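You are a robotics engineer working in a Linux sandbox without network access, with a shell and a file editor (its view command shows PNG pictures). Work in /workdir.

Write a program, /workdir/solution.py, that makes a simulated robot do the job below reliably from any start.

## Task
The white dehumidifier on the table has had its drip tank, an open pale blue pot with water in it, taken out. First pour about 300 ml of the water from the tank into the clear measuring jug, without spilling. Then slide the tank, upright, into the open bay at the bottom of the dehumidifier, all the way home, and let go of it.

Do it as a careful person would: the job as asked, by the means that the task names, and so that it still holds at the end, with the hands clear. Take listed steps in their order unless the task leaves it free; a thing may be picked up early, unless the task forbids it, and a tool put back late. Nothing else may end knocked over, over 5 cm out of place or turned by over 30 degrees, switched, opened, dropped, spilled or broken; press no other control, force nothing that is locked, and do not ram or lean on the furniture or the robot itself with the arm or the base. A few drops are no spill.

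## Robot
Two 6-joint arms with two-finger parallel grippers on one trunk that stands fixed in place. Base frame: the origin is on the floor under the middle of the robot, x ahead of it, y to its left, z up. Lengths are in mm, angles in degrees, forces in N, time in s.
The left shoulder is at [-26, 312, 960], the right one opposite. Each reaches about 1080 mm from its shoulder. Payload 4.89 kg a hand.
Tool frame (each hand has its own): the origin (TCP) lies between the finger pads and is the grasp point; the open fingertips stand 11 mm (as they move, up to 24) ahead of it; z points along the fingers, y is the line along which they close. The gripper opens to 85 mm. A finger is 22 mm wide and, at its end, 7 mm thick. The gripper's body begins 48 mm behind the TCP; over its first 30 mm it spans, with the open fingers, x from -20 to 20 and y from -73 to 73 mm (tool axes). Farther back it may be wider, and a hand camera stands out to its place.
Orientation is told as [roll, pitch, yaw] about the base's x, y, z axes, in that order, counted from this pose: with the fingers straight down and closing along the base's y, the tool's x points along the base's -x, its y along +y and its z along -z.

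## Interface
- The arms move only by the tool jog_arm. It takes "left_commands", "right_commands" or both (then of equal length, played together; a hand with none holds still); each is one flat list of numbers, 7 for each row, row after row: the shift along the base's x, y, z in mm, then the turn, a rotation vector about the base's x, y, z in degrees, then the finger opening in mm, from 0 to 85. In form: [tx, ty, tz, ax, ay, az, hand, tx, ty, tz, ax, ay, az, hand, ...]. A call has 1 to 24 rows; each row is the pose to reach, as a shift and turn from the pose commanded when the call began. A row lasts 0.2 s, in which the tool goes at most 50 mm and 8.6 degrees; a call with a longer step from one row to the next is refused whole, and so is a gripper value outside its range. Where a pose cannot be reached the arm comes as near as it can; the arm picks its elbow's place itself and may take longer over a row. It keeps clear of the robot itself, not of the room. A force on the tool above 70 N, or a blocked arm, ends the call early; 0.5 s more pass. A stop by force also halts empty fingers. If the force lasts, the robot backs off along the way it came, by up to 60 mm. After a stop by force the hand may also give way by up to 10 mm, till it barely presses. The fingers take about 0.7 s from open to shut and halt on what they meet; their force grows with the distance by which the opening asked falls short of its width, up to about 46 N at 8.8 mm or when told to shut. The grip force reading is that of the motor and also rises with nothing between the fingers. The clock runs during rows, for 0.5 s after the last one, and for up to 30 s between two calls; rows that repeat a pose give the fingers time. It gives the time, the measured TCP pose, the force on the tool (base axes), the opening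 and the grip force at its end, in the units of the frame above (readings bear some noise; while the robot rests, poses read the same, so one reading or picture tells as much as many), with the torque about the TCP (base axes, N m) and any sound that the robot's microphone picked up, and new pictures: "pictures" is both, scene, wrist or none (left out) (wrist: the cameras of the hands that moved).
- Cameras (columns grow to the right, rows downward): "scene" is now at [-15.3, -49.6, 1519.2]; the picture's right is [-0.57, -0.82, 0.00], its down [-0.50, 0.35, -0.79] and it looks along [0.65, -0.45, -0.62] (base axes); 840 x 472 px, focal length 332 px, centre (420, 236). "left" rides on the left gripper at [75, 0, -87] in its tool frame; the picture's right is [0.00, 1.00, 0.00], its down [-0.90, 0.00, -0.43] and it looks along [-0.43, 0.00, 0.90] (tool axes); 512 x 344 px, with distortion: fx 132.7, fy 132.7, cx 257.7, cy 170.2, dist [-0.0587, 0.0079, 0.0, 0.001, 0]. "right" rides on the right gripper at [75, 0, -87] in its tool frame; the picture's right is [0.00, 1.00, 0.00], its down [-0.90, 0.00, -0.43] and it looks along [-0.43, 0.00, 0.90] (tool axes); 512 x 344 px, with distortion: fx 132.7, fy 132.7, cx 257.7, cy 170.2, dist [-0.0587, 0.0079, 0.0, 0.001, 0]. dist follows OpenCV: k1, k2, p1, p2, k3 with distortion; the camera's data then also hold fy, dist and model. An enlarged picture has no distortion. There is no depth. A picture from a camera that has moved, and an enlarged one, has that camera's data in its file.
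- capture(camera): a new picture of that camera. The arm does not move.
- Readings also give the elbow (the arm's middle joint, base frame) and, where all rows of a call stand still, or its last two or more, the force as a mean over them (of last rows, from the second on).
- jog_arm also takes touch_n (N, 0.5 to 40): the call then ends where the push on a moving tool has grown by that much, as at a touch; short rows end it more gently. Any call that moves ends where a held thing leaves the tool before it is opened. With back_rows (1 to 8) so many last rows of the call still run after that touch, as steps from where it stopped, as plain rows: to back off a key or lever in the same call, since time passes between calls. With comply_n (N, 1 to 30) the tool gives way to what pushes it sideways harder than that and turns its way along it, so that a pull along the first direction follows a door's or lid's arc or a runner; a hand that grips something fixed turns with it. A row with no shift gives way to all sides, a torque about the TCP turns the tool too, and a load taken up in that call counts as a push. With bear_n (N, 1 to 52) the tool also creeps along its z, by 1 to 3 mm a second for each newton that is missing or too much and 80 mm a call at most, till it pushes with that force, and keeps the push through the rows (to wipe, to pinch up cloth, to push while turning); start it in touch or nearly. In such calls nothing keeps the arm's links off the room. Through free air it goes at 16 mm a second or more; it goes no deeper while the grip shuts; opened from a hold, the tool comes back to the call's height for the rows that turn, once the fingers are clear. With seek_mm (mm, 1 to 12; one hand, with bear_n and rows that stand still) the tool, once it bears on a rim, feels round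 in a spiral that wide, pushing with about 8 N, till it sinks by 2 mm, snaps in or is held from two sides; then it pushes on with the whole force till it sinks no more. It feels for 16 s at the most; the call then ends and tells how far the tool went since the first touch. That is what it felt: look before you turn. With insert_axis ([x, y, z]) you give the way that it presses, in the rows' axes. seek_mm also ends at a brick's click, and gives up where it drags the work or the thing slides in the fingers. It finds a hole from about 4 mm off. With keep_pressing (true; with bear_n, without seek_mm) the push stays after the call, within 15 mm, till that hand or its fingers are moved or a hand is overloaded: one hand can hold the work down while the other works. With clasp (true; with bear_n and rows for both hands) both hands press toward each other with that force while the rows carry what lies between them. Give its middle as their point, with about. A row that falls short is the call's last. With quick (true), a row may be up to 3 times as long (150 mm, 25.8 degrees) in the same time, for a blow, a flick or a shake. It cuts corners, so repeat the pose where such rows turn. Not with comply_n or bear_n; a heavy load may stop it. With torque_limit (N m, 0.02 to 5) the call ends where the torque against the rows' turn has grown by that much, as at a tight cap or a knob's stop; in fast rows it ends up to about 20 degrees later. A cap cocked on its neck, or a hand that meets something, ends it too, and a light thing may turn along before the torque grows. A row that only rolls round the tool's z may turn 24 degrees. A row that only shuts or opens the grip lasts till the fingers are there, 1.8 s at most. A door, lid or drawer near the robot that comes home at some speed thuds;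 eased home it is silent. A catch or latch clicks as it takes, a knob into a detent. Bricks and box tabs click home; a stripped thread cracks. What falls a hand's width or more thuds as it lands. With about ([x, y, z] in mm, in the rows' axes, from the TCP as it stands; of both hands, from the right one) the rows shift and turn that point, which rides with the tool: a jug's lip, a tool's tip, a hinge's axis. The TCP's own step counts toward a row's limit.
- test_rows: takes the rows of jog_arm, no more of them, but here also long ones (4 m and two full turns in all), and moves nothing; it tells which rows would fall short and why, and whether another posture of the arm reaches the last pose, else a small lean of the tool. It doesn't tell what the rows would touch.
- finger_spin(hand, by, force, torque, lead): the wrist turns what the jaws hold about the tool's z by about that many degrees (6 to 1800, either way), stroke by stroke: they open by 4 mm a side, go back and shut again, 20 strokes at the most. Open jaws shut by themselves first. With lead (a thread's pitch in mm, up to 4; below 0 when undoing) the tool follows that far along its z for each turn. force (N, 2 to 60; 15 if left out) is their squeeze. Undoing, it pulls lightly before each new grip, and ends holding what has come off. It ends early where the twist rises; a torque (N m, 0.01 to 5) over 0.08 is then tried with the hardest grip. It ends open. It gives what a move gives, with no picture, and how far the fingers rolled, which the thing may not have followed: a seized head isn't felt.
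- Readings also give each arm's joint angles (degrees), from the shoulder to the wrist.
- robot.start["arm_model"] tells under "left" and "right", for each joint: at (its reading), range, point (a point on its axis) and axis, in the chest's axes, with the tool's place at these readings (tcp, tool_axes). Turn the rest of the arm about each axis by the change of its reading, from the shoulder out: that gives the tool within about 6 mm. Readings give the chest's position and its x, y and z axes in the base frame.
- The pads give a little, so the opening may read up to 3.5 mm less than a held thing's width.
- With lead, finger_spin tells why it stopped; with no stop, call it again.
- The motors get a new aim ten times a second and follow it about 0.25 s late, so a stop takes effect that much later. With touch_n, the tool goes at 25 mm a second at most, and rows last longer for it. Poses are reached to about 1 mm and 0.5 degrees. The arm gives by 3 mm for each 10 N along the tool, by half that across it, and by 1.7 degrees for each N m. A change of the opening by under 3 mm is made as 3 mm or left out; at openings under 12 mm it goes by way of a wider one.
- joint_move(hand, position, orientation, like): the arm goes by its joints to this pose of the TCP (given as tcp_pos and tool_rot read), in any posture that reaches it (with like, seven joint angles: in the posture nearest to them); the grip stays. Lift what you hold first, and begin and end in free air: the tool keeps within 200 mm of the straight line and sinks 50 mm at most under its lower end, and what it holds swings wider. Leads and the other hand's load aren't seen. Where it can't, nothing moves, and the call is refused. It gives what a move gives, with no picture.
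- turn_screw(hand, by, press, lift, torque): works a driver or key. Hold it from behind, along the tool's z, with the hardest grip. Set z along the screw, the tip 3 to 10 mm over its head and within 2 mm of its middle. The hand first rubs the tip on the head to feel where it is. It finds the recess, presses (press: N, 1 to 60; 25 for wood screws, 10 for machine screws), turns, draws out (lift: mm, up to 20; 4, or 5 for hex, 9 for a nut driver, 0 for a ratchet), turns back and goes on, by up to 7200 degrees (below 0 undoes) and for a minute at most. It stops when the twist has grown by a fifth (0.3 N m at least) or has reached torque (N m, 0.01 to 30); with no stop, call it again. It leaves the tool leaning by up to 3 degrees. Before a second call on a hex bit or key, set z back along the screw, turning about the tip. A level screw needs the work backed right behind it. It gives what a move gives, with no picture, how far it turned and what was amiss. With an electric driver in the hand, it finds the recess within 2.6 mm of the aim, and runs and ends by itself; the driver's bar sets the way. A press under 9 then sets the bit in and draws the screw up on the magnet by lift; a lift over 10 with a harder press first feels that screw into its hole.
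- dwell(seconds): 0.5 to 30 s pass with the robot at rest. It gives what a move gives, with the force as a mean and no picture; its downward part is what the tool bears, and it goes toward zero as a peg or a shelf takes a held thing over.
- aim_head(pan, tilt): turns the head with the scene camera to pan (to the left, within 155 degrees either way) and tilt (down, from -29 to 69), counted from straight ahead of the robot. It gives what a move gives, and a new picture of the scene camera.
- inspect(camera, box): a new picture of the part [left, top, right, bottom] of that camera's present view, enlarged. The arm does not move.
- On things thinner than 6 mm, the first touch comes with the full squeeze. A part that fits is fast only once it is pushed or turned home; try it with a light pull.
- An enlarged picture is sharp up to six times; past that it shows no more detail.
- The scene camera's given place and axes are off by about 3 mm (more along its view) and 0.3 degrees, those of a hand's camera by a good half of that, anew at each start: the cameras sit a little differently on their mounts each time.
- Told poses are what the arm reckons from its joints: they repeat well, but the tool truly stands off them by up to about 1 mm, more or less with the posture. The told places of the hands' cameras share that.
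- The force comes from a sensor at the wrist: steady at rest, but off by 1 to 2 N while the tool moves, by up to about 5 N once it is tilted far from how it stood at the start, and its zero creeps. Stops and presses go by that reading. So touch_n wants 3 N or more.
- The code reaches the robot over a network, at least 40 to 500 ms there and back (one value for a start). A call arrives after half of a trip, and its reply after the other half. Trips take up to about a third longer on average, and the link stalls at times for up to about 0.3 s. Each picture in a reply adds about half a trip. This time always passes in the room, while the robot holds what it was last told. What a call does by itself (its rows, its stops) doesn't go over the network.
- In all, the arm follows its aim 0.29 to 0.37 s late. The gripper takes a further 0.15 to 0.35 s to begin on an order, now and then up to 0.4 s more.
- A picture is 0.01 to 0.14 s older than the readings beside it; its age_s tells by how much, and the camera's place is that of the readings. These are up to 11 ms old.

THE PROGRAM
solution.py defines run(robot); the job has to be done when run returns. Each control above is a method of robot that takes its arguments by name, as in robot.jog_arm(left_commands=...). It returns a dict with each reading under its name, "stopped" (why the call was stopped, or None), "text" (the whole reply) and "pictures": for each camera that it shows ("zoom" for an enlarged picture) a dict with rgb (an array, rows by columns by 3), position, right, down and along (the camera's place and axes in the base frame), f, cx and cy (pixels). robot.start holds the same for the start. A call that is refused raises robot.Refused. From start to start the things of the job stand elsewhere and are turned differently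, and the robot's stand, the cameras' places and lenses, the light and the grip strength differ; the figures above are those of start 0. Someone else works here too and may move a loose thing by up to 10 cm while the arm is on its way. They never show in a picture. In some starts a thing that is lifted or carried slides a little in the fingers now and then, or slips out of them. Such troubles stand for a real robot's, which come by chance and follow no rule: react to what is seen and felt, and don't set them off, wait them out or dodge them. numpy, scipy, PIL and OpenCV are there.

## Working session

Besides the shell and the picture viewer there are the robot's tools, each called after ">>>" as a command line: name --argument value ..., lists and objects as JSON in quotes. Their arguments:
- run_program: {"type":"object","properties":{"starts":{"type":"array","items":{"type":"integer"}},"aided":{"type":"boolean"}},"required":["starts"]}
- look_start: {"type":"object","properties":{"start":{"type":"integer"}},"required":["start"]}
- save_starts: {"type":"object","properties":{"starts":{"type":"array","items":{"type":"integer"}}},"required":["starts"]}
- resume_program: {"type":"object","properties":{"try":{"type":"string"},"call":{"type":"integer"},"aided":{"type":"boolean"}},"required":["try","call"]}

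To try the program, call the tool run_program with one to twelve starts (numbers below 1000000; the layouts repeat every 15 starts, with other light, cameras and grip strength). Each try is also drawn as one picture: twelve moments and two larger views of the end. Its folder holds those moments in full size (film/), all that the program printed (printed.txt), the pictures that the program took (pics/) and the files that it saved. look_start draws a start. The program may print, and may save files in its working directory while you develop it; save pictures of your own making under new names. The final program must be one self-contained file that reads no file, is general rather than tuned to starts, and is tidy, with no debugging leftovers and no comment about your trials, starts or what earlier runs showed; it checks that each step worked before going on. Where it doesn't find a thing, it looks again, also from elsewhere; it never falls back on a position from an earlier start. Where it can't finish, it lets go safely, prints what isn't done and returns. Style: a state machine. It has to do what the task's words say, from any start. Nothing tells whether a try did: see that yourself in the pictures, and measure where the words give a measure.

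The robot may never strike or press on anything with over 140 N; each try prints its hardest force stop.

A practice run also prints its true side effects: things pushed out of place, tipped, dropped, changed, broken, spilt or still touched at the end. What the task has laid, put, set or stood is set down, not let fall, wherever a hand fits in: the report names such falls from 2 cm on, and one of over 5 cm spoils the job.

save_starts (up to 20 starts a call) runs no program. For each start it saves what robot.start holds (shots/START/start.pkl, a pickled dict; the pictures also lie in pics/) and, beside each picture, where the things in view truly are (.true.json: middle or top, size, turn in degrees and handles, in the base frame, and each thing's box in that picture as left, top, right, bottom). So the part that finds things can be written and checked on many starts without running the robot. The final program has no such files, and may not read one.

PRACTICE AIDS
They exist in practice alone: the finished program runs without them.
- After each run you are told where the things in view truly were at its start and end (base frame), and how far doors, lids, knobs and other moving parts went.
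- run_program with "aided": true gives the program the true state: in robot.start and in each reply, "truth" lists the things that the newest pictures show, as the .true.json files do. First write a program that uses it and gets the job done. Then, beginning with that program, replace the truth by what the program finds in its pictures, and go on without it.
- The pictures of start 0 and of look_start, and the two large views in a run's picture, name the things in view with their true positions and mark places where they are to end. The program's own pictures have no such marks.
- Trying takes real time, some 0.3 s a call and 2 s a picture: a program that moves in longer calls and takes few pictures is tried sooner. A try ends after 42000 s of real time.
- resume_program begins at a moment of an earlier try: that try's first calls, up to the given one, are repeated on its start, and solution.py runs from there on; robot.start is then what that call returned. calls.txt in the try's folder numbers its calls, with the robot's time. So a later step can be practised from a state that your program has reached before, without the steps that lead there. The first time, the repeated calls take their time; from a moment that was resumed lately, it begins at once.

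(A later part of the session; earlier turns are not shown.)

```bash
cd /workdir; for d in runs/018_*; do n=${d##*start}; cp $d/data.pkl data/018_$n.pkl 2>/dev/null; echo $d $(stat -c %y $d/solution.py | cut -c1-19) $(stat -c %y $d/printed.txt | cut -c12-19) $(tail -1 $d/calls.txt) $(ls $d | tr '\n' ' '); done; cat runs/018_start1/times.txt | tr '\n' ' '; ls -la data
```

```text
runs/018_start1 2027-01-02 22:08:01 23:38:08 104 220.7 s inspect calls.txt data.pkl film film.png pics printed.txt solution.py times.txt
runs/018_start11 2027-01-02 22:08:37 23:51:36 109 289.4 s inspect calls.txt data.pkl film film.png pics printed.txt solution.py times.txt
runs/018_start13 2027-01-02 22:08:00 00:02:35 106 243.9 s inspect calls.txt data.pkl film film.png pics printed.txt solution.py times.txt
runs/018_start14 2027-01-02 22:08:39 23:47:19 104 234.7 s inspect calls.txt data.pkl film film.png pics printed.txt solution.py times.txt
runs/018_start2 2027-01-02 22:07:59 23:56:34 119 276.3 s inspect calls.txt data.pkl film film.png pics printed.txt solution.py times.txt
runs/018_start3 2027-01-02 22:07:22 23:45:52 105 245.2 s inspect calls.txt data.pkl film film.png pics printed.txt solution.py times.txt
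runs/018_start4 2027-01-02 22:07:21 23:49:02 94 218.4 s jog_arm calls.txt data.pkl film film.png pics printed.txt solution.py times.txt
runs/018_start5 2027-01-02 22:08:36 23:47:02 105 233.6 s inspect calls.txt data.pkl film film.png pics printed.txt solution.py times.txt
runs/018_start6 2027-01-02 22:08:38 22:10:08 30 42.8 s jog_arm calls.txt data.pkl film film.png pics printed.txt solution.py times.txt
runs/018_start7 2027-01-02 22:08:02 23:58:18 120 274.3 s inspect calls.txt data.pkl film film.png pics printed.txt solution.py times.txt
runs/018_start8 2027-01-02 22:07:24 00:01:09 107 237.6 s inspect calls.txt data.pkl film film.png pics printed.txt solution.py times.txt
runs/018_start9 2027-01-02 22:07:23 23:59:56 121 278.1 s inspect calls.txt data.pkl film film.png pics printed.txt solution.py times.txt
(1, 'jog_arm', 2.3, 2.9) (2, 'jog_arm', 6.2, 4.9) (3, 'capture', None, 1.8) (4, 'capture', None, 1.1) (5, 'inspect', None, 0.7) (6, 'inspect', None, 0.8) (7, 'capture', None, 1.1) (8, 'jog_arm', 10.0, 4.0) (9, 'inspect', None, 1.0) (10, 'jog_arm', 11.5, 1.8) (11, 'inspect', None, 1.0) (12, 'jog_arm', 14.8, 3.9) (13, 'capture', None, 1.4) (14, 'inspect', None, 0.8) (15, 'jog_arm', 17.2, 2.7) (16, 'capture', None, 0.9) (17, 'inspect', None, 0.8) (18, 'jog_arm', 19.2, 2.1) (19, 'inspect', None, 0.7) (20, 'jog_arm', 23.1, 4.7) (21, 'jog_arm', 24.8, 2.6) (22, 'jog_arm', 27.1, 3.0) (23, 'jog_arm', 29.3, 2.8) (24, 'jog_arm', 31.6, 3.5) (25, 'inspect', None, 0.7) (26, 'jog_arm', 33.0, 1.9) (27, 'jog_arm', 35.3, 3.0) (28, 'capture', None, 1.0) (29, 'jog_arm', 37.1, 2.7) (30, 'jog_arm', 39.0, 3.9) (31, 'jog_arm', 41.3, 4.2) (32, 'jog_arm', 43.5, 4.6) (33, 'jog_arm', 45.8, 4.1) (34, 'capture', None, 0.8) (35, 'jog_arm', 52.0, 12.1) (36, 'capture', None, 1.4) (37, 'inspect', None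, 1.0) (38, 'jog_arm', 58.0, 11.1) (39, 'capture', None, 1.1) (40, 'jog_arm', 61.6, 7.1) (41, 'jog_arm', 65.0, 6.3) (42, 'capture', None, 1.3) (43, 'capture', None, 1.0) (44, 'capture', None, 0.9) (45, 'jog_arm', 67.9, 4.7) (46, 'jog_arm', 70.2, 4.6) (47, 'jog_arm', 72.4, 4.7) (48, 'jog_arm', 74.7, 4.2) (49, 'jog_arm', 77.0, 3.7) (50, 'jog_arm', 79.2, 4.5) (51, 'jog_arm', 81.5, 3.9) (52, 'jog_arm', 83.8, 4.5) (53, 'jog_arm', 86.3, 152.3) (54, 'jog_arm', 91.7, 675.2) (55, 'jog_arm', 97.0, 880.5) (56, 'capture', None, 21.7) (57, 'dwell', 101.7, 739.6) (58, 'jog_arm', 104.6, 233.0) (59, 'jog_arm', 105.5, 4.5) (60, 'jog_arm', 107.7, 5.4) (61, 'jog_arm', 110.0, 5.5) (62, 'jog_arm', 112.3, 5.5) (63, 'jog_arm', 114.5, 6.6) (64, 'jog_arm', 116.8, 5.0) (65, 'jog_arm', 119.1, 5.4) (66, 'jog_arm', 121.3, 6.5) (67, 'jog_arm', 123.6, 5.6) (68, 'jog_arm', 127.1, 133.7) (69, 'jog_arm', 131.2, 369.1) (70, 'jog_arm', 135.0, 396.1) (71, 'jog_arm', 138.9, 487.2) (72, 'capture', None, 15.0) (73, 'dwell', 143.6, 646.6) (74, 'jog_arm', 147.3, 256.6) (75, 'jog_arm', 148.2, 2.2) (76, 'jog_arm', 150.4, 5.8) (77, 'jog_arm', 152.7, 5.7) (78, 'jog_arm', 155.0, 7.8) (79, 'jog_arm', 157.3, 6.0) (80, 'jog_arm', 159.5, 5.6) (81, 'jog_arm', 161.8, 5.7) (82, 'jog_arm', 164.1, 7.8) (83, 'jog_arm', 166.3, 5.6) (84, 'jog_arm', 171.4, 13.6) (85, 'capture', None, 2.6) (86, 'jog_arm', 178.6, 17.9) (87, 'jog_arm', 183.7, 14.1) (88, 'capture', None, 2.8) (89, 'jog_arm', 185.1, 3.6) (90, 'jog_arm', 190.7, 14.4) (91, 'capture', None, 1.6) (92, 'jog_arm', 192.9, 5.8) (93, 'jog_arm', 194.2, 5.0) (94, 'jog_arm', 197.1, 10.3) (95, 'inspect', None, 1.9) (96, 'jog_arm', 198.7, 3.8) (97, 'jog_arm', 203.6, 11.4) (98, 'jog_arm', 209.6, 17.9) (99, 'jog_arm', 211.9, 7.2) (100, 'jog_arm', 212.9, 2.2) (101, 'jog_arm', 214.7, 3.1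) (102, 'inspect', None, 1.9) (103, 'jog_arm', 220.6, 11.0) (104, 'inspect', None, 2.3)total 113740
drwxr-xr-x 2 agent agent     4096 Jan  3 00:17 .
drwxr-xr-x 9 agent agent     4096 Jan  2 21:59 ..
-rw-r--r-- 1 agent agent  6711139 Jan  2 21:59 017_0.pkl
-rw-r--r-- 1 agent agent  9467349 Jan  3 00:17 018_1.pkl
-rw-r--r-- 1 agent agent  9541534 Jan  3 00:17 018_11.pkl
-rw-r--r-- 1 agent agent 10002986 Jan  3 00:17 018_13.pkl
-rw-r--r-- 1 agent agent  9335139 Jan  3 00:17 018_14.pkl
-rw-r--r-- 1 agent agent 10062332 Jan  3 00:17 018_2.pkl
-rw-r--r-- 1 agent agent 10113843 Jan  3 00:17 018_3.pkl
-rw-r--r-- 1 agent agent  8626004 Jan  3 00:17 018_4.pkl
-rw-r--r-- 1 agent agent  8659186 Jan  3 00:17 018_5.pkl
-rw-r--r-- 1 agent agent  4981041 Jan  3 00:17 018_6.pkl
-rw-r--r-- 1 agent agent  9695212 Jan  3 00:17 018_7.pkl
-rw-r--r-- 1 agent agent  9168887 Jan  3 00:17 018_8.pkl
-rw-r--r-- 1 agent agent 10067314 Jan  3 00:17 018_9.pkl
```

```bash
cd /workdir; ls; ls w w/src data; wc -l w/src/*.py; cat w/src/a_base.py
```

```text
data
keep
pics
runs
shots
solution.py
start0
w
data:
017_0.pkl
018_1.pkl
018_11.pkl
018_13.pkl
018_14.pkl
018_2.pkl
018_3.pkl
018_4.pkl
018_5.pkl
018_6.pkl
018_7.pkl
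018_8.pkl
018_9.pkl

w:
a.png
e1.py
e2.py
e3.py
e4.py
e5.py
fake.py
k0.py
lay.py
lib.py
m0.png
m1.png
m2.png
m3.png
sheet.py
src
t.py
t1.py
t2.py
t3.py
t4.py
t5.py
vis.py

w/src:
a_base.py
b_plan.py
c_view.py
e_job.py
z_dev1.py
  329 w/src/a_base.py
  170 w/src/b_plan.py
   52 w/src/c_view.py
  174 w/src/e_job.py
   78 w/src/z_dev1.py
  803 total
"""Pour 300 ml from the dehumidifier's tank into the measuring jug, then slide the tank home.

The hand cameras find the tank, the jug and the dehumidifier. One hand pinches the tank's wall,
pours by weight, stands the tank in the mouth of the bay and pushes it to the back wall.
Lengths are in mm, angles in degrees, forces in N; poses are 4 x 4 matrices in the base frame.
"""
import itertools

import cv2
import numpy as np
from scipy.ndimage import map_coordinates, uniform_filter1d
from scipy.sparse import coo_matrix
from scipy.sparse.csgraph import dijkstra
from scipy.spatial import cKDTree
from scipy.spatial.transform import Rotation, Slerp

X, Y, Z = np.eye(3)

# The tank's frame lies in the middle of its rim, with x toward the place where it is pinched.
TANK_RIM, TANK_FOOT, TANK_HEIGHT, TANK_TAPER = 74.5, 66.5, 160.0, 3.0
TANK_WEIGHT = 1.2

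# The jug's frame lies in the middle of its rim, with x toward the handle.
JUG_RIM, JUG_FOOT, JUG_HEIGHT, JUG_SPOUT, JUG_HANDLE = 59.5, 51.5, 145.0, 77.0, 96.0

# The bay's frame lies on the table under the middle of the bay, with x out of its mouth.
BAY_DEPTH, BAY_WIDTH, BAY_FLOOR, BAY_CEILING = 85.0, 160.0, 30.0, 250.0
CASE_BACK, CASE_WIDTH, CASE_TOP = -155.0, 170.0, 500.0
CASE_BOXES = np.array([
    [[CASE_BACK, -CASE_WIDTH, BAY_CEILING], [BAY_DEPTH, CASE_WIDTH, CASE_TOP]],
    [[CASE_BACK, -CASE_WIDTH, 0], [BAY_DEPTH, CASE_WIDTH, BAY_FLOOR]],
    [[CASE_BACK, -CASE_WIDTH, 0], [BAY_DEPTH, -BAY_WIDTH, CASE_TOP]],
    [[CASE_BACK, BAY_WIDTH, 0], [BAY_DEPTH, CASE_WIDTH, CASE_TOP]],
    [[CASE_BACK, -CASE_WIDTH, 0], [-BAY_DEPTH, CASE_WIDTH, CASE_TOP]],
    [[0, -160, 300], [103, 20, 480]],       # fan grille
    [[0, 60, 335], [115, 120, 395]],        # dial
])

WANTED_ML = 300.0
ML_PER_N = 1000 / 9.81
CARRY_HEIGHT = 70.0


class Trouble(Exception):
    """A step did not work; the state machine decides how to go on."""


# ---------------------------------------------------------------------------------- geometry

def unit(v):
    v = np.asarray(v, float)
    return v / np.maximum(np.linalg.norm(v, axis=-1, keepdims=True), 1e-9)


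def vectors(*parts):
    return np.stack(np.broadcast_arrays(*parts), -1).astype(float)


def combinations(*choices):
    """Every combination of the choices, as one flat array for each of them."""
    return [grid.ravel() for grid in np.meshgrid(*choices, indexing="ij")]


def shift(offset):
    offset = np.asarray(offset, float)
    pose = np.tile(np.eye(4), offset.shape[:-1] + (1, 1))
    pose[..., :3, 3] = offset
    return pose


def turn(axis, degrees):
    angle = np.radians(np.asarray(degrees, float))[..., None, None]
    cross = np.zeros((4, 4))
    cross[:3, :3] = np.cross(np.eye(3), axis)
    return np.eye(4) + np.sin(angle) * cross + (1 - np.cos(angle)) * (cross @ cross)


def place(pose):
    return pose[..., :3, 3]


def apply(pose, points):
    return points @ np.swapaxes(pose[..., :3, :3], -1, -2) + place(pose)[..., None, :]


def bearing(v):
    return np.degrees(np.arctan2(v[..., 1], v[..., 0]))


def heading(degrees):
    return vectors(np.cos(np.radians(degrees)), np.sin(np.radians(degrees)), 0)


def wrap(degrees):
    return (degrees + 180) % 360 - 180


def length(v):
    return np.linalg.norm(v, axis=-1)


def angle_between(a, b):
    """The angle by which two poses are turned against each other."""
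    trace = np.sum(a[..., :3, :3] * b[..., :3, :3], (-1, -2))
    return np.degrees(np.arccos(np.clip((trace - 1) / 2, -1, 1)))


def tilt_of(pose):
    return np.degrees(np.arccos(np.clip(pose[..., 2, 2], -1, 1)))


def ring(radius, z, count):
    return radius * heading(np.arange(count) * 360 / count) + z * Z


# -------------------------------------------------------------------------------------- arms

JOINT_RANGE = np.array([[-170, -70, 8, -60, 22, -172], [170, 110, 155, 265, 152, 172]], float)
CAMERA = np.array([75.0, 0.0, -87.0])
LINK_RADII = np.array([65] * 5 + [62, 52, 46, 44, 44] + [42] * 6, float)
TANK_POINTS = np.vstack([ring(TANK_RIM, 0, 12), ring(71, -80, 12), ring(TANK_FOOT, -TANK_HEIGHT, 12)])


def hand_balls(opening):
    """Balls (x, y, z, radius) in the tool's frame that cover the hand; the finger pads come first."""
    half, reach = opening / 2 + 4, 13 - opening * 0.14
    balls = [[0, s * half, z, 11] for z in (reach, reach - 16) for s in (1, -1)]
    balls += [[0, s * y, z, r] for s in (1, -1) for y, z, r in (
        (half + 8, -28, 14), (40 + opening * 0.16, -48, 20), (43 + opening * 0.13, -68, 20), (38, -90, 20))]
    balls += [[0, 0, -z, 39] for z in (85, 110, 135, 165, 200)] + [[0, 0, -260, 45]]
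    return np.array(balls + [[79, 0, -97, 25], [50, 0, -105, 20], [-38, 0, -97, 25]], float)


class Arm:
    """One arm: its kinematics, its latest readings and its moves."""

    def __init__(self, robot, name):
        self.robot, self.name = robot, name
        self.side = 1 if name == "right" else -1
        self.pan = np.array([60.0, -420.0 * self.side, 960.0])
        self.flange = np.eye(4)
        self.flange[:3, :3] = [[-1, 0, 0], [0, 0, self.side], [0, self.side, 0]]
        self.read(robot.start)
        self.asked_opening = 85.0 if self.opening > 60 else 0.0

    def read(self, reply):
        self.pose = shift(reply[self.name + "_tcp_pos"])
        rotation = Rotation.from_euler("xyz", reply[self.name + "_tool_rot"], degrees=True)
        self.pose[:3, :3] = rotation.as_matrix() @ np.diag([-1.0, 1.0, -1.0])
        self.joints = np.delete(reply[self.name + "_joint angles"], 2)
        self.opening = reply[self.name + "_opening"]
        self.load = -reply.get(self.name + "_mean force", reply[self.name + "_force"])[2]
        self.time = reply["time"]

    def forward(self, q):
        """The tool's pose and points along the links at these joint angles."""
        s = self.side
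        shoulder = shift(self.pan) @ turn(Z, s * q[..., 0]) @ turn(Y, q[..., 1])
        elbow = shoulder @ shift([0, 7 * s, 425]) @ turn(Y, q[..., 2])
        wrist = elbow @ shift([0, 0, 392]) @ turn(Y, -q[..., 3])
        tool = (wrist @ shift([100, 127 * s, 0]) @ turn(X, -s * q[..., 4]) @ turn(Y, q[..., 5])
                @ self.flange @ shift([0, 0, 242]))
        links = [apply(shoulder, vectors(0, 138 * s, np.linspace(0, 425, 5))),
                 apply(elbow, vectors(0, 0, np.linspace(0, 392, 6)[:5])),
                 apply(wrist, vectors([0, 0, 0, -18, 40, 100], s * np.array([-18, 35, 85, 127, 127, 127]), 0))]
        return tool, np.concatenate(links, -2)

    def inverse(self, pose):
        """Joint angles for these poses with the elbow up, and the degrees left to the nearest limit."""
        s = self.side
        wrist = place(pose) - 242 * pose[..., :3, 2] - self.pan
        out = np.sqrt(np.maximum(wrist[..., 0] ** 2 + wrist[..., 1] ** 2 - 134 ** 2, 0))
        pan = bearing(wrist) - np.degrees(np.arctan2(134 * s, out))
        m = turn(Z, -pan) @ pose @ self.flange.T
        pitch = np.arctan2(-s * m[..., 0, 1], -s * m[..., 2, 1])
        x, z = out - 100 * np.cos(pitch), wrist[..., 2] + 100 * np.sin(pitch)
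        cosine = np.clip((x * x + z * z - 425 ** 2 - 392 ** 2) / (2 * 425 * 392), -1, 1)
        elbow = np.arccos(cosine)
        lift = np.arctan2(x, z) - np.arctan2(392 * np.sin(elbow), 425 + 392 * cosine)
        q = np.degrees(vectors(s * np.radians(pan), lift, elbow, lift + elbow - pitch,
                               np.arccos(np.clip(m[..., 1, 1], -1, 1)),
                               np.arctan2(-s * m[..., 1, 0], s * m[..., 1, 2])))
        middle = JOINT_RANGE.mean(0)
        q = middle + wrap(q - middle)
        slack = np.minimum(q - JOINT_RANGE[0], JOINT_RANGE[1] - q).min(-1)
        return q, np.minimum(slack, (out - 110) / 4)

    def swing(self, poses, other):
        """How far the busiest joint turns between each of the poses and the other pose."""
        return np.abs(self.inverse(poses)[0] - self.inverse(other)[0]).max(-1)

    def balls(self, q, opening):
        """Centres and radii of balls that cover the arm and its hand."""
        tool, links = self.forward(q)
        hand = hand_balls(opening)
        return np.concatenate([links, apply(tool, hand[:, :3])], -2), np.append(LINK_RADII, hand[:, 3])

    def rows(self, poses, **options):
        """Plays one call of rows; returns why it was stopped, if it was."""
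        turns = Rotation.from_matrix(poses[:, :3, :3] @ self.pose[:3, :3].T).as_rotvec(degrees=True)
        table = np.column_stack([place(poses) - place(self.pose), turns, [self.asked_opening] * len(poses)])
        reply = self.robot.jog_arm(**{self.name + "_commands": table.ravel().tolist()}, pictures="none", **options)
        self.read(reply)
        return reply["stopped"]

    def follow(self, path, mm=40.0, degrees=7.0, touch=None):
        """Moves through the poses, at most so far a row. With touch, returns whether it touched."""
        path = np.concatenate([self.pose[None], np.reshape(path, (-1, 4, 4))])
        steps = np.maximum(length(np.diff(place(path), axis=0)) / mm, angle_between(path[1:], path[:-1]) / degrees)
        along = np.append(0, np.cumsum(steps + 1e-6))
        marks = np.linspace(0, along[-1], int(np.ceil(along[-1])) + 1)[1:]
        poses = shift(vectors(*[np.interp(marks, along, column) for column in place(path).T]))
        poses[:, :3, :3] = Slerp(along, Rotation.from_matrix(path[:, :3, :3]))(marks).as_matrix()
        for part in np.array_split(poses, -(-len(poses) // 24)):
            stopped = self.rows(part, **({"touch_n": touch} if touch else {}))
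            if stopped and touch:
                return True
            if stopped:
                raise Trouble(f"the {self.name} arm was stopped: {stopped}")
            if length(place(part[-1]) - place(self.pose)) > 7 or angle_between(part[-1], self.pose) > 2.5:
                raise Trouble(f"the {self.name} arm fell short of its aim")
        return False

    def grip(self, opening):
        self.asked_opening = opening
        self.rows(self.pose[None])

    def rest(self, seconds):
        self.read(self.robot.dwell(seconds=seconds))

    def weigh(self, pose, count):
        """The mean load at a pose. The sensor settles anew after each move, so the hand bobs in between."""
        loads = []
        for _ in range(count):
            if self.rows(np.array([shift(6 * Z) @ pose] + [pose] * 7)):
                raise Trouble("weighing was cut short")
            loads.append(self.load)
        return float(np.mean(loads))


# ------------------------------------------------------------------------------------- room

def box_distance(points, low, high):
    excess = np.abs(points - (low + high) / 2) - (high - low) / 2
    return length(np.maximum(excess, 0)) + np.minimum(excess.max(-1), 0)


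def post_distance(points, top, radius):
    """Distance to an upright cylinder that reaches from far below up to the point top."""
    aside, above = length(points[..., :2] - top[:2]) - radius, points[..., 2] - top[2]
    return np.hypot(np.maximum(aside, 0), np.maximum(above, 0)) + np.minimum(np.maximum(aside, above), 0)


class Room:
    """What is known of the things on the table, and how far the robot stays from them."""

    def __init__(self, arms):
        self.arms = arms
        self.tank = None        # middle of the tank's rim where it last stood
        self.jug = None         # pose of the jug
        self.bay = None         # pose of the bay

    @property
    def table(self):
        return self.tank[2] - TANK_HEIGHT if self.bay is None else self.bay[2, 3]

    def in_bay_frame(self, points):
        return (points - place(self.bay)) @ self.bay[:3, :3]

    def rearward(self, points):
        """How far points lie behind the bay's middle line, as seen from the robot."""
        return -np.sign(self.in_bay_frame(np.zeros(3))[1]) * self.in_bay_frame(points)[..., 1]

    def distance(self, points, clutter):
        """Distance to the table and to what stands on it; clutter is the height left to unknown things."""
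        if self.bay is None:
            away, height = length(points[..., :2]), points[..., 2]
            return np.min([np.maximum(680 - away, height - 1390), 900 - away, height - 1100], 0)
        local = self.in_bay_frame(points)
        parts = [local[..., 2] - clutter, max(250, self.rearward(self.tank) + 170) - self.rearward(points)]
        parts += [box_distance(local, low, high) for low, high in CASE_BOXES]
        if self.jug is None:
            parts.append(local[..., 2] - 220)
        return np.min(parts, 0)

    def clearance(self, arm, q, opening, hold=None, low=False, ignore=()):
        """The least gap between the arm, with the tank if it holds it, and everything else."""
        points, radii = arm.balls(q, opening)
        count = len(LINK_RADII)
        margins = np.where(np.arange(len(radii)) < count, 15.0, 0.0)
        clutter = np.where((margins == 0) & low, 0.0, 55.0)
        if hold is not None:
            tank = apply(arm.forward(q)[0] @ np.linalg.inv(hold), TANK_POINTS)
            points = np.concatenate([points, tank], -2)
            radii, margins = np.pad(radii, (0, len(TANK_POINTS))), np.pad(margins, (0, len(TANK_POINTS)))
            clutter = np.append(clutter, [-100.0 if low else 40.0] * len(TANK_POINTS))
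        points, radii, margins, clutter, own = points[..., 3:, :], radii[3:], margins[3:], clutter[3:], points
        gaps = np.minimum(self.distance(points, clutter), post_distance(points, np.array([-80, 0, 1650]), 80))
        if self.jug is not None:
            near = post_distance(points, place(self.jug), JUG_HANDLE + 10)
            if "jug" in ignore:
                near[..., -len(TANK_POINTS):] = np.inf
            gaps = np.minimum(gaps, near)
        if hold is None and self.tank is not None and "tank" not in ignore:
            gaps = np.minimum(gaps, post_distance(points, self.tank, TANK_RIM + 5))
        other = next(a for a in self.arms if a is not arm)
        centres, sizes = other.balls(other.joints, 85)
        for centre, size in zip(centres[2:count:2], sizes[2:count:2]):
            gaps = np.minimum(gaps, length(points - centre) - size - 35)
        gaps = np.minimum(gaps, length(points - apply(other.pose, -80 * Z[None])[0]) - 130)
        gaps = (gaps - radii - margins).min(-1)
        if hold is not None:
            front_line = min(self.rearward(self.tank), self.rearward(place(self.jug)), -CASE_WIDTH)
            gaps = np.minimum(gaps, 24 + (self.rearward(tank.mean(-2)) - front_line) / 8)
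        front, front_radii = points[..., count - 3:, :], radii[count - 3:]
        for k in range(9):
            gaps = np.minimum(gaps, (length(front - own[..., k, None, :]) - front_radii).min(-1) - LINK_RADII[k])
        return np.minimum(gaps, (post_distance(front, arm.pan + 70 * Z, 90) - front_radii).min(-1))

    def margin(self, arm, paths, opening, **options):
        """How much room each tool pose of each path leaves, to things and to the joints' limits."""
        q, slack = arm.inverse(paths)
        margin = np.where(slack > -3, 4 + 2 * slack, -1000.0)
        margin[np.abs(np.diff(q, axis=1)).max((1, 2), initial=0) > 60] = -1000.0
        usable = np.flatnonzero(margin.min(1) > -1000)
        for part in np.array_split(usable, 1 + len(usable) * paths.shape[1] // 3000):
            if len(part):
                margin[part] = np.minimum(margin[part], self.clearance(arm, q[part], opening, **options))
        return margin
```

```bash
cd /workdir; cat w/src/b_plan.py w/src/c_view.py
```

```text
# ---------------------------------------------------------------------------------- planning

HOME = np.array([TANK_RIM - BAY_DEPTH, 0.0, BAY_FLOOR + TANK_HEIGHT])
HOVER, PINCH_OPENING, RUN_UP, PUSH_HEIGHT = 75.0, 40.0, 125.0, 45.0


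def pinch(lean, sense):
    """The tool's pose in the tank's frame: astride the wall, leaning along it, with the camera on top."""
    wall = shift((TANK_RIM - 1) * X) @ turn(Y, TANK_TAPER) @ shift(-25 * Z)
    return wall @ turn(X, sense * lean) @ turn(Z, -sense * 90) @ turn(Y, 180)


def kept_table():
    """The most that the tank keeps (ml) at each tilt."""
    tilts = np.arange(0, 93.0)
    depth, across = combinations(np.arange(0.5, TANK_HEIGHT - 4), np.linspace(-0.995, 0.995, 200))
    radius = TANK_RIM - 2.5 - depth * (TANK_RIM - TANK_FOOT) / TANK_HEIGHT
    volume = 2 * radius ** 2 * np.sqrt(1 - across ** 2) * 0.01 / 1000
    inward = TANK_RIM - 2.5 - across * radius
    return tilts, np.array([volume[depth * np.cos(a) > inward * np.sin(a)].sum() for a in np.radians(tilts)])


TILTS, KEPT = kept_table()


def tilt_keeping(ml):
    return float(np.interp(-ml, -KEPT, TILTS))


def pouring(jug, azimuth, spin, tilts, onset):
    """Poses of the tank as it rolls over the jug's edge, clear of spout and handle, toward azimuth."""
    tilts = np.asarray(tilts, float)
    wall = np.radians(tilts + TANK_TAPER)
    gap = np.interp(tilts, [0, 30], [35, 12])
    over = np.radians(np.maximum(tilts, onset - 6) + TANK_TAPER)
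    along = np.interp(tilts, [0, onset - 6], [0, 1])
    along = along * (JUG_HANDLE - 20 + 12 * np.cos(over)) / np.sin(over) + (1 - along) * 88
    lip = vectors(along * np.sin(wall) - gap * np.cos(wall) - JUG_HANDLE, 0,
                  along * np.cos(wall) + gap * np.sin(wall) - 3)
    return (shift(place(jug)) @ turn(Z, azimuth) @ shift(lip) @ turn(Y, tilts) @ shift(-TANK_RIM * X)
            @ turn(Z, spin))


def plan_travel(room, arm, goal, **options):
    """A short free path for the empty hand: straight in its joints, or over two waypoints."""
    start, end = arm.joints, arm.inverse(goal)[0]
    spread = np.array([25.0, 20, 20, 30, 30, 60])
    noise = np.random.default_rng(0).normal(size=(3, 600, 6)) * spread * np.linspace(0, 1.5, 600)[:, None]
    stops = np.stack(np.broadcast_arrays(start, (2 * start + end) / 3 + noise[0] + noise[1] / 2,
                                         (start + 2 * end) / 3 + noise[0] + noise[2] / 2, end), 1)
    order = np.argsort(length(np.diff(stops, axis=1) / spread).sum(1))
    weights = np.maximum(0, 1 - np.abs(np.linspace(0, 3, 46)[:, None] - np.arange(4)))
    for wanted, part in itertools.product((22, 10), np.split(order, 30)):
        paths = arm.forward(weights @ stops[part])[0]
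        margin = room.margin(arm, paths, 85, **options)
        away = [length(place(paths - paths[:, k, None])) for k in (0, -1)]
        needed = np.minimum(margin[:, :1] + 0.1 * away[0], margin[:, -1:] + 0.1 * away[1]) - 4
        free = np.all(margin >= np.clip(needed, -60, wanted), 1)
        if free.any():
            return paths[np.argmax(free)]
    raise Trouble("found no free path for the arm")


def plan_carry(room, arm, hold, goals, penalties, onward=None):
    """The cheapest way for the upright tank to one of the goals, with a view to going onward from there.

    Returns the goal's index and the tank's poses on the way. Costs are in steps of 30 mm or 10 degrees.
    """
    out, aside, spin = combinations(np.arange(180, 1200, 30.0), np.arange(-360, 361, 30.0), np.arange(0, 360, 10.0))
    grid = room.bay @ shift(vectors(out, aside, CARRY_HEIGHT + TANK_HEIGHT)) @ turn(Z, spin)
    margin = room.margin(arm, (grid @ hold)[:, None], 0, hold=hold)[:, 0]
    start = arm.pose @ np.linalg.inv(hold)
    poses = np.concatenate([[start, start if onward is None else onward], goals, grid[margin > 8]])
    toll = 1 + np.append(np.zeros(2 + len(goals)), np.maximum(0, 25 - margin[margin > 8]) / 4)
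    features = np.column_stack([place(poses)[:, :2] / 30, arm.inverse(poses @ hold)[0][:, 5] / 10])
    a, b = cKDTree(features).query_pairs(2.0, output_type="ndarray").T
    graph = coo_matrix(((length(features[a] - features[b]) + 1e-3) * (toll[a] + toll[b]) / 2, (a, b)),
                       (len(poses),) * 2)
    costs, previous = dijkstra(graph, directed=False, indices=[0, 1], return_predecessors=True)
    total = penalties + (costs[0] + np.minimum(costs[1], 200))[2:2 + len(goals)]
    if not np.isfinite(total).any():
        raise Trouble("found no free path for the tank")
    nodes = [2 + np.argmin(total)]
    while nodes[-1]:
        nodes.append(previous[0, nodes[-1]])
    way = poses[nodes[::-1]]
    states = np.column_stack([place(way), np.unwrap(bearing(way[:, :3, 0]), period=360)])
    states = uniform_filter1d(np.pad(states, ((1, 1), (0, 0)), "edge"), 3, axis=0, mode="nearest")
    return nodes[0] - 2, shift(states[:, :3]) @ turn(Z, states[:, 3])


def plan_pour(room, arm, hold, water, onward):
    """The direction to pour in, the tank's spin, and the way to where the pour begins."""
    azimuth, aside = combinations(np.arange(0, 360, 7.5), [15, 0, 30, -15])
    spin = np.sign(hold[1, 0]) * aside - 180
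    tilts = np.linspace(0, min(92, tilt_keeping(water - WANTED_ML) + 5), 10)
    paths = pouring(room.jug, azimuth[:, None], spin[:, None], tilts, tilt_keeping(water))
    margin = room.margin(arm, paths @ hold, 0, hold=hold, ignore=("jug",)).min(1)
    usable = np.flatnonzero(margin > 10)
    penalties = 3 * np.maximum(0, 24 - margin) + np.abs(aside - 12)
    best, way = plan_carry(room, arm, hold, paths[usable, 0], penalties[usable], onward)
    return azimuth[usable[best]], spin[usable[best]], way


def plan_glance(room, arm, hold, onward):
    """The way to a place, well clear of the jug, from which the carrying hand's camera sees the jug."""
    azimuth, aside, away = combinations(np.arange(0, 360, 15.0), np.arange(75, 151, 15.0), [280, 240])
    centres = place(room.jug) - away[:, None] * heading(azimuth) + (CARRY_HEIGHT + TANK_HEIGHT - JUG_HEIGHT) * Z
    poses = shift(centres) @ turn(Z, azimuth + np.sign(hold[1, 0]) * aside - 180)
    usable = room.margin(arm, (poses @ hold)[:, None], 0, hold=hold)[:, 0] > 15
    penalties = (280 - away + np.abs(aside - 105)) / 8
    return plan_carry(room, arm, hold, poses[usable], penalties[usable], onward)[1]


def plan_entry(room, arm, hold):
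    """The tank's pose as deep in the bay as the hand can take it, just over the floor, or None."""
    depth, aside, spin = combinations(np.arange(45, 70, 3.0), np.arange(-60, 61, 15.0), np.arange(-75, 76, 3.0))
    poses = room.bay @ shift(vectors(depth, aside, HOME[2] + 7)) @ turn(Z, spin)
    paths = np.stack([poses, shift(RUN_UP * room.bay[:3, 0]) @ poses], 1) @ hold
    margin = room.margin(arm, paths, 0, hold=hold, low=True).min(1)
    cost = depth + 0.15 * np.abs(aside) - 1.2 * np.minimum(margin, 10)
    best = np.argmin(np.where(margin > 5, cost, np.inf))
    return poses[best] if margin[best] > 5 else None


def before_bay(room, entry):
    """The tank's pose at carrying height in front of the bay."""
    return shift(RUN_UP * room.bay[:3, 0] + (room.table + CARRY_HEIGHT + TANK_HEIGHT - entry[2, 3]) * Z) @ entry


def plan_pinch(room, arm, hold):
    """The tool's pose for pinching the standing tank with this hold, or None."""
    poses = shift(room.tank) @ turn(Z, np.arange(0, 360, 5.0)) @ hold
    paths = np.stack([shift(HOVER * Z) @ poses, poses], 1)
    margin = room.margin(arm, paths, PINCH_OPENING, ignore=("tank",)).min(1)
    best = np.argmax(np.where(margin > 10, np.minimum(margin, 35) - 0.03 * arm.swing(poses, arm.pose), -np.inf))
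    return poses[best] if margin[best] > 10 else None


def plan_push(room, arm):
    """Tool poses that push the tank home between the open fingertips, or None."""
    start = room.in_bay_frame(room.tank)
    bend = np.array([min(start[0] - 1, HOME[0] + 12), 0, start[2]])
    way = unit(bend - start) if abs(start[1]) > 8 else -X
    centres = np.array([start - 45 * way, start, bend if abs(start[1]) > 8 else start - X, HOME - 8 * X])
    centres[:, 2] = BAY_FLOOR + PUSH_HEIGHT
    askew, pitch, roll = combinations(np.arange(-25, 26, 5.0), np.arange(20, 51, 5.0), [0, 180])
    tool = turn(Z, bearing(way) + askew) @ shift(-54 * X) @ turn(Y, 90 + pitch) @ turn(Z, roll) @ shift(-11 * Z)
    paths = room.bay @ shift(centres) @ tool[:, None]
    margin = np.minimum(room.margin(arm, paths, 85, low=True, ignore=("tank",)).min(1), 20)
    balls = hand_balls(85)[4:]
    margin = np.minimum(margin, (length(apply(tool, balls[:, :3])[..., :2]) - balls[:, 3]).min(1) - TANK_RIM + 10)
    usable = (margin > 6) & (np.abs(wrap(bearing(way) + askew - 180)) < 36)
    best = np.argmax(np.where(usable, margin - 0.3 * np.abs(askew), -np.inf))
    return paths[best] if usable[best] else None


def plan_view(room, arm, target, wish, leeway):
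    """A handy tool pose that points at the target with the camera near the place wished for, or None."""
    steps = np.linspace(-leeway, leeway, 5)
    *offset, roll = combinations(steps, steps, steps[1:], np.arange(0, 360, 24.0))
    offset = vectors(*offset)
    sight = unit(target - wish - offset)
    poses = (shift(wish + offset) @ turn(Z, bearing(sight)) @ turn(Y, np.degrees(np.arccos(sight[:, 2])))
             @ turn(Z, roll) @ shift(-CAMERA))
    margin = room.margin(arm, poses[:, None], 85)[:, 0]
    best = np.argmin(np.where(margin > 30, arm.swing(poses, arm.pose) + 200 * length(offset) / leeway, np.inf))
    return poses[best] if margin[best] > 30 else None


# ------------------------------------------------------------------------------------ vision

class View:
    """A picture with its camera."""

    def __init__(self, picture):
        self.rgb = np.asarray(picture["rgb"])
        self.eye = np.array(picture["position"], float)
        self.axes = np.stack([picture["right"], picture["down"], picture["along"]], 1)
        self.focal = np.array([picture["f"], picture.get("fy", picture["f"])])
        self.centre = np.array([picture["cx"], picture["cy"]])
        self.bend = picture.get("dist", np.zeros(5))

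    def project(self, points):
        """Pixel columns and rows of points; those behind the camera land far outside."""
        local = (points - self.eye) @ self.axes
        flat = local[..., :2] / np.maximum(local[..., 2:], 1e-3)
        k1, k2, p1, p2, _ = self.bend
        if k1:
            x, y = np.clip(flat[..., 0], -9, 9), np.clip(flat[..., 1], -9, 9)
            r2 = x * x + y * y
            scale = 1 + k1 * r2 + k2 * r2 * r2
            flat = vectors(x * scale + 2 * p1 * x * y + p2 * (r2 + 2 * x * x),
                           y * scale + 2 * p2 * x * y + p1 * (r2 + 2 * y * y))
        return flat * self.focal + self.centre - 0.5


class Camera:
    """The camera on one hand."""

    def __init__(self, robot, arm):
        self.robot, self.arm = robot, arm
        self.first, self.first_pose = robot.start["pictures"][arm.name], arm.pose

    def wide(self):
        return View(self.robot.capture(camera=self.arm.name)["pictures"][self.arm.name])

    def close(self, target, radius):
        """An enlarged picture of the ball of that radius round the target; a wide one if that is as good."""
        first = View(self.first)
        target = apply(self.first_pose @ np.linalg.inv(self.arm.pose), np.array([target]))[0]
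        pixels = first.project(target + radius * np.vstack([np.eye(3), -np.eye(3)]) @ first.axes.T)
        size = np.array(first.rgb.shape[1::-1], float)
        low, high = np.clip(pixels.min(0), 0, size), np.clip(pixels.max(0), 0, size)
        share = max(np.max((high - low) / size), 1 / 6)
        if share > 0.75:
            return self.wide()
        corner = np.clip((low + high - share * size) / 2, 0, size - share * size)
        box = [int(round(v)) for v in np.append(corner, corner + share * size)]
        return View(self.robot.inspect(camera=self.arm.name, box=box)["pictures"]["zoom"])
```

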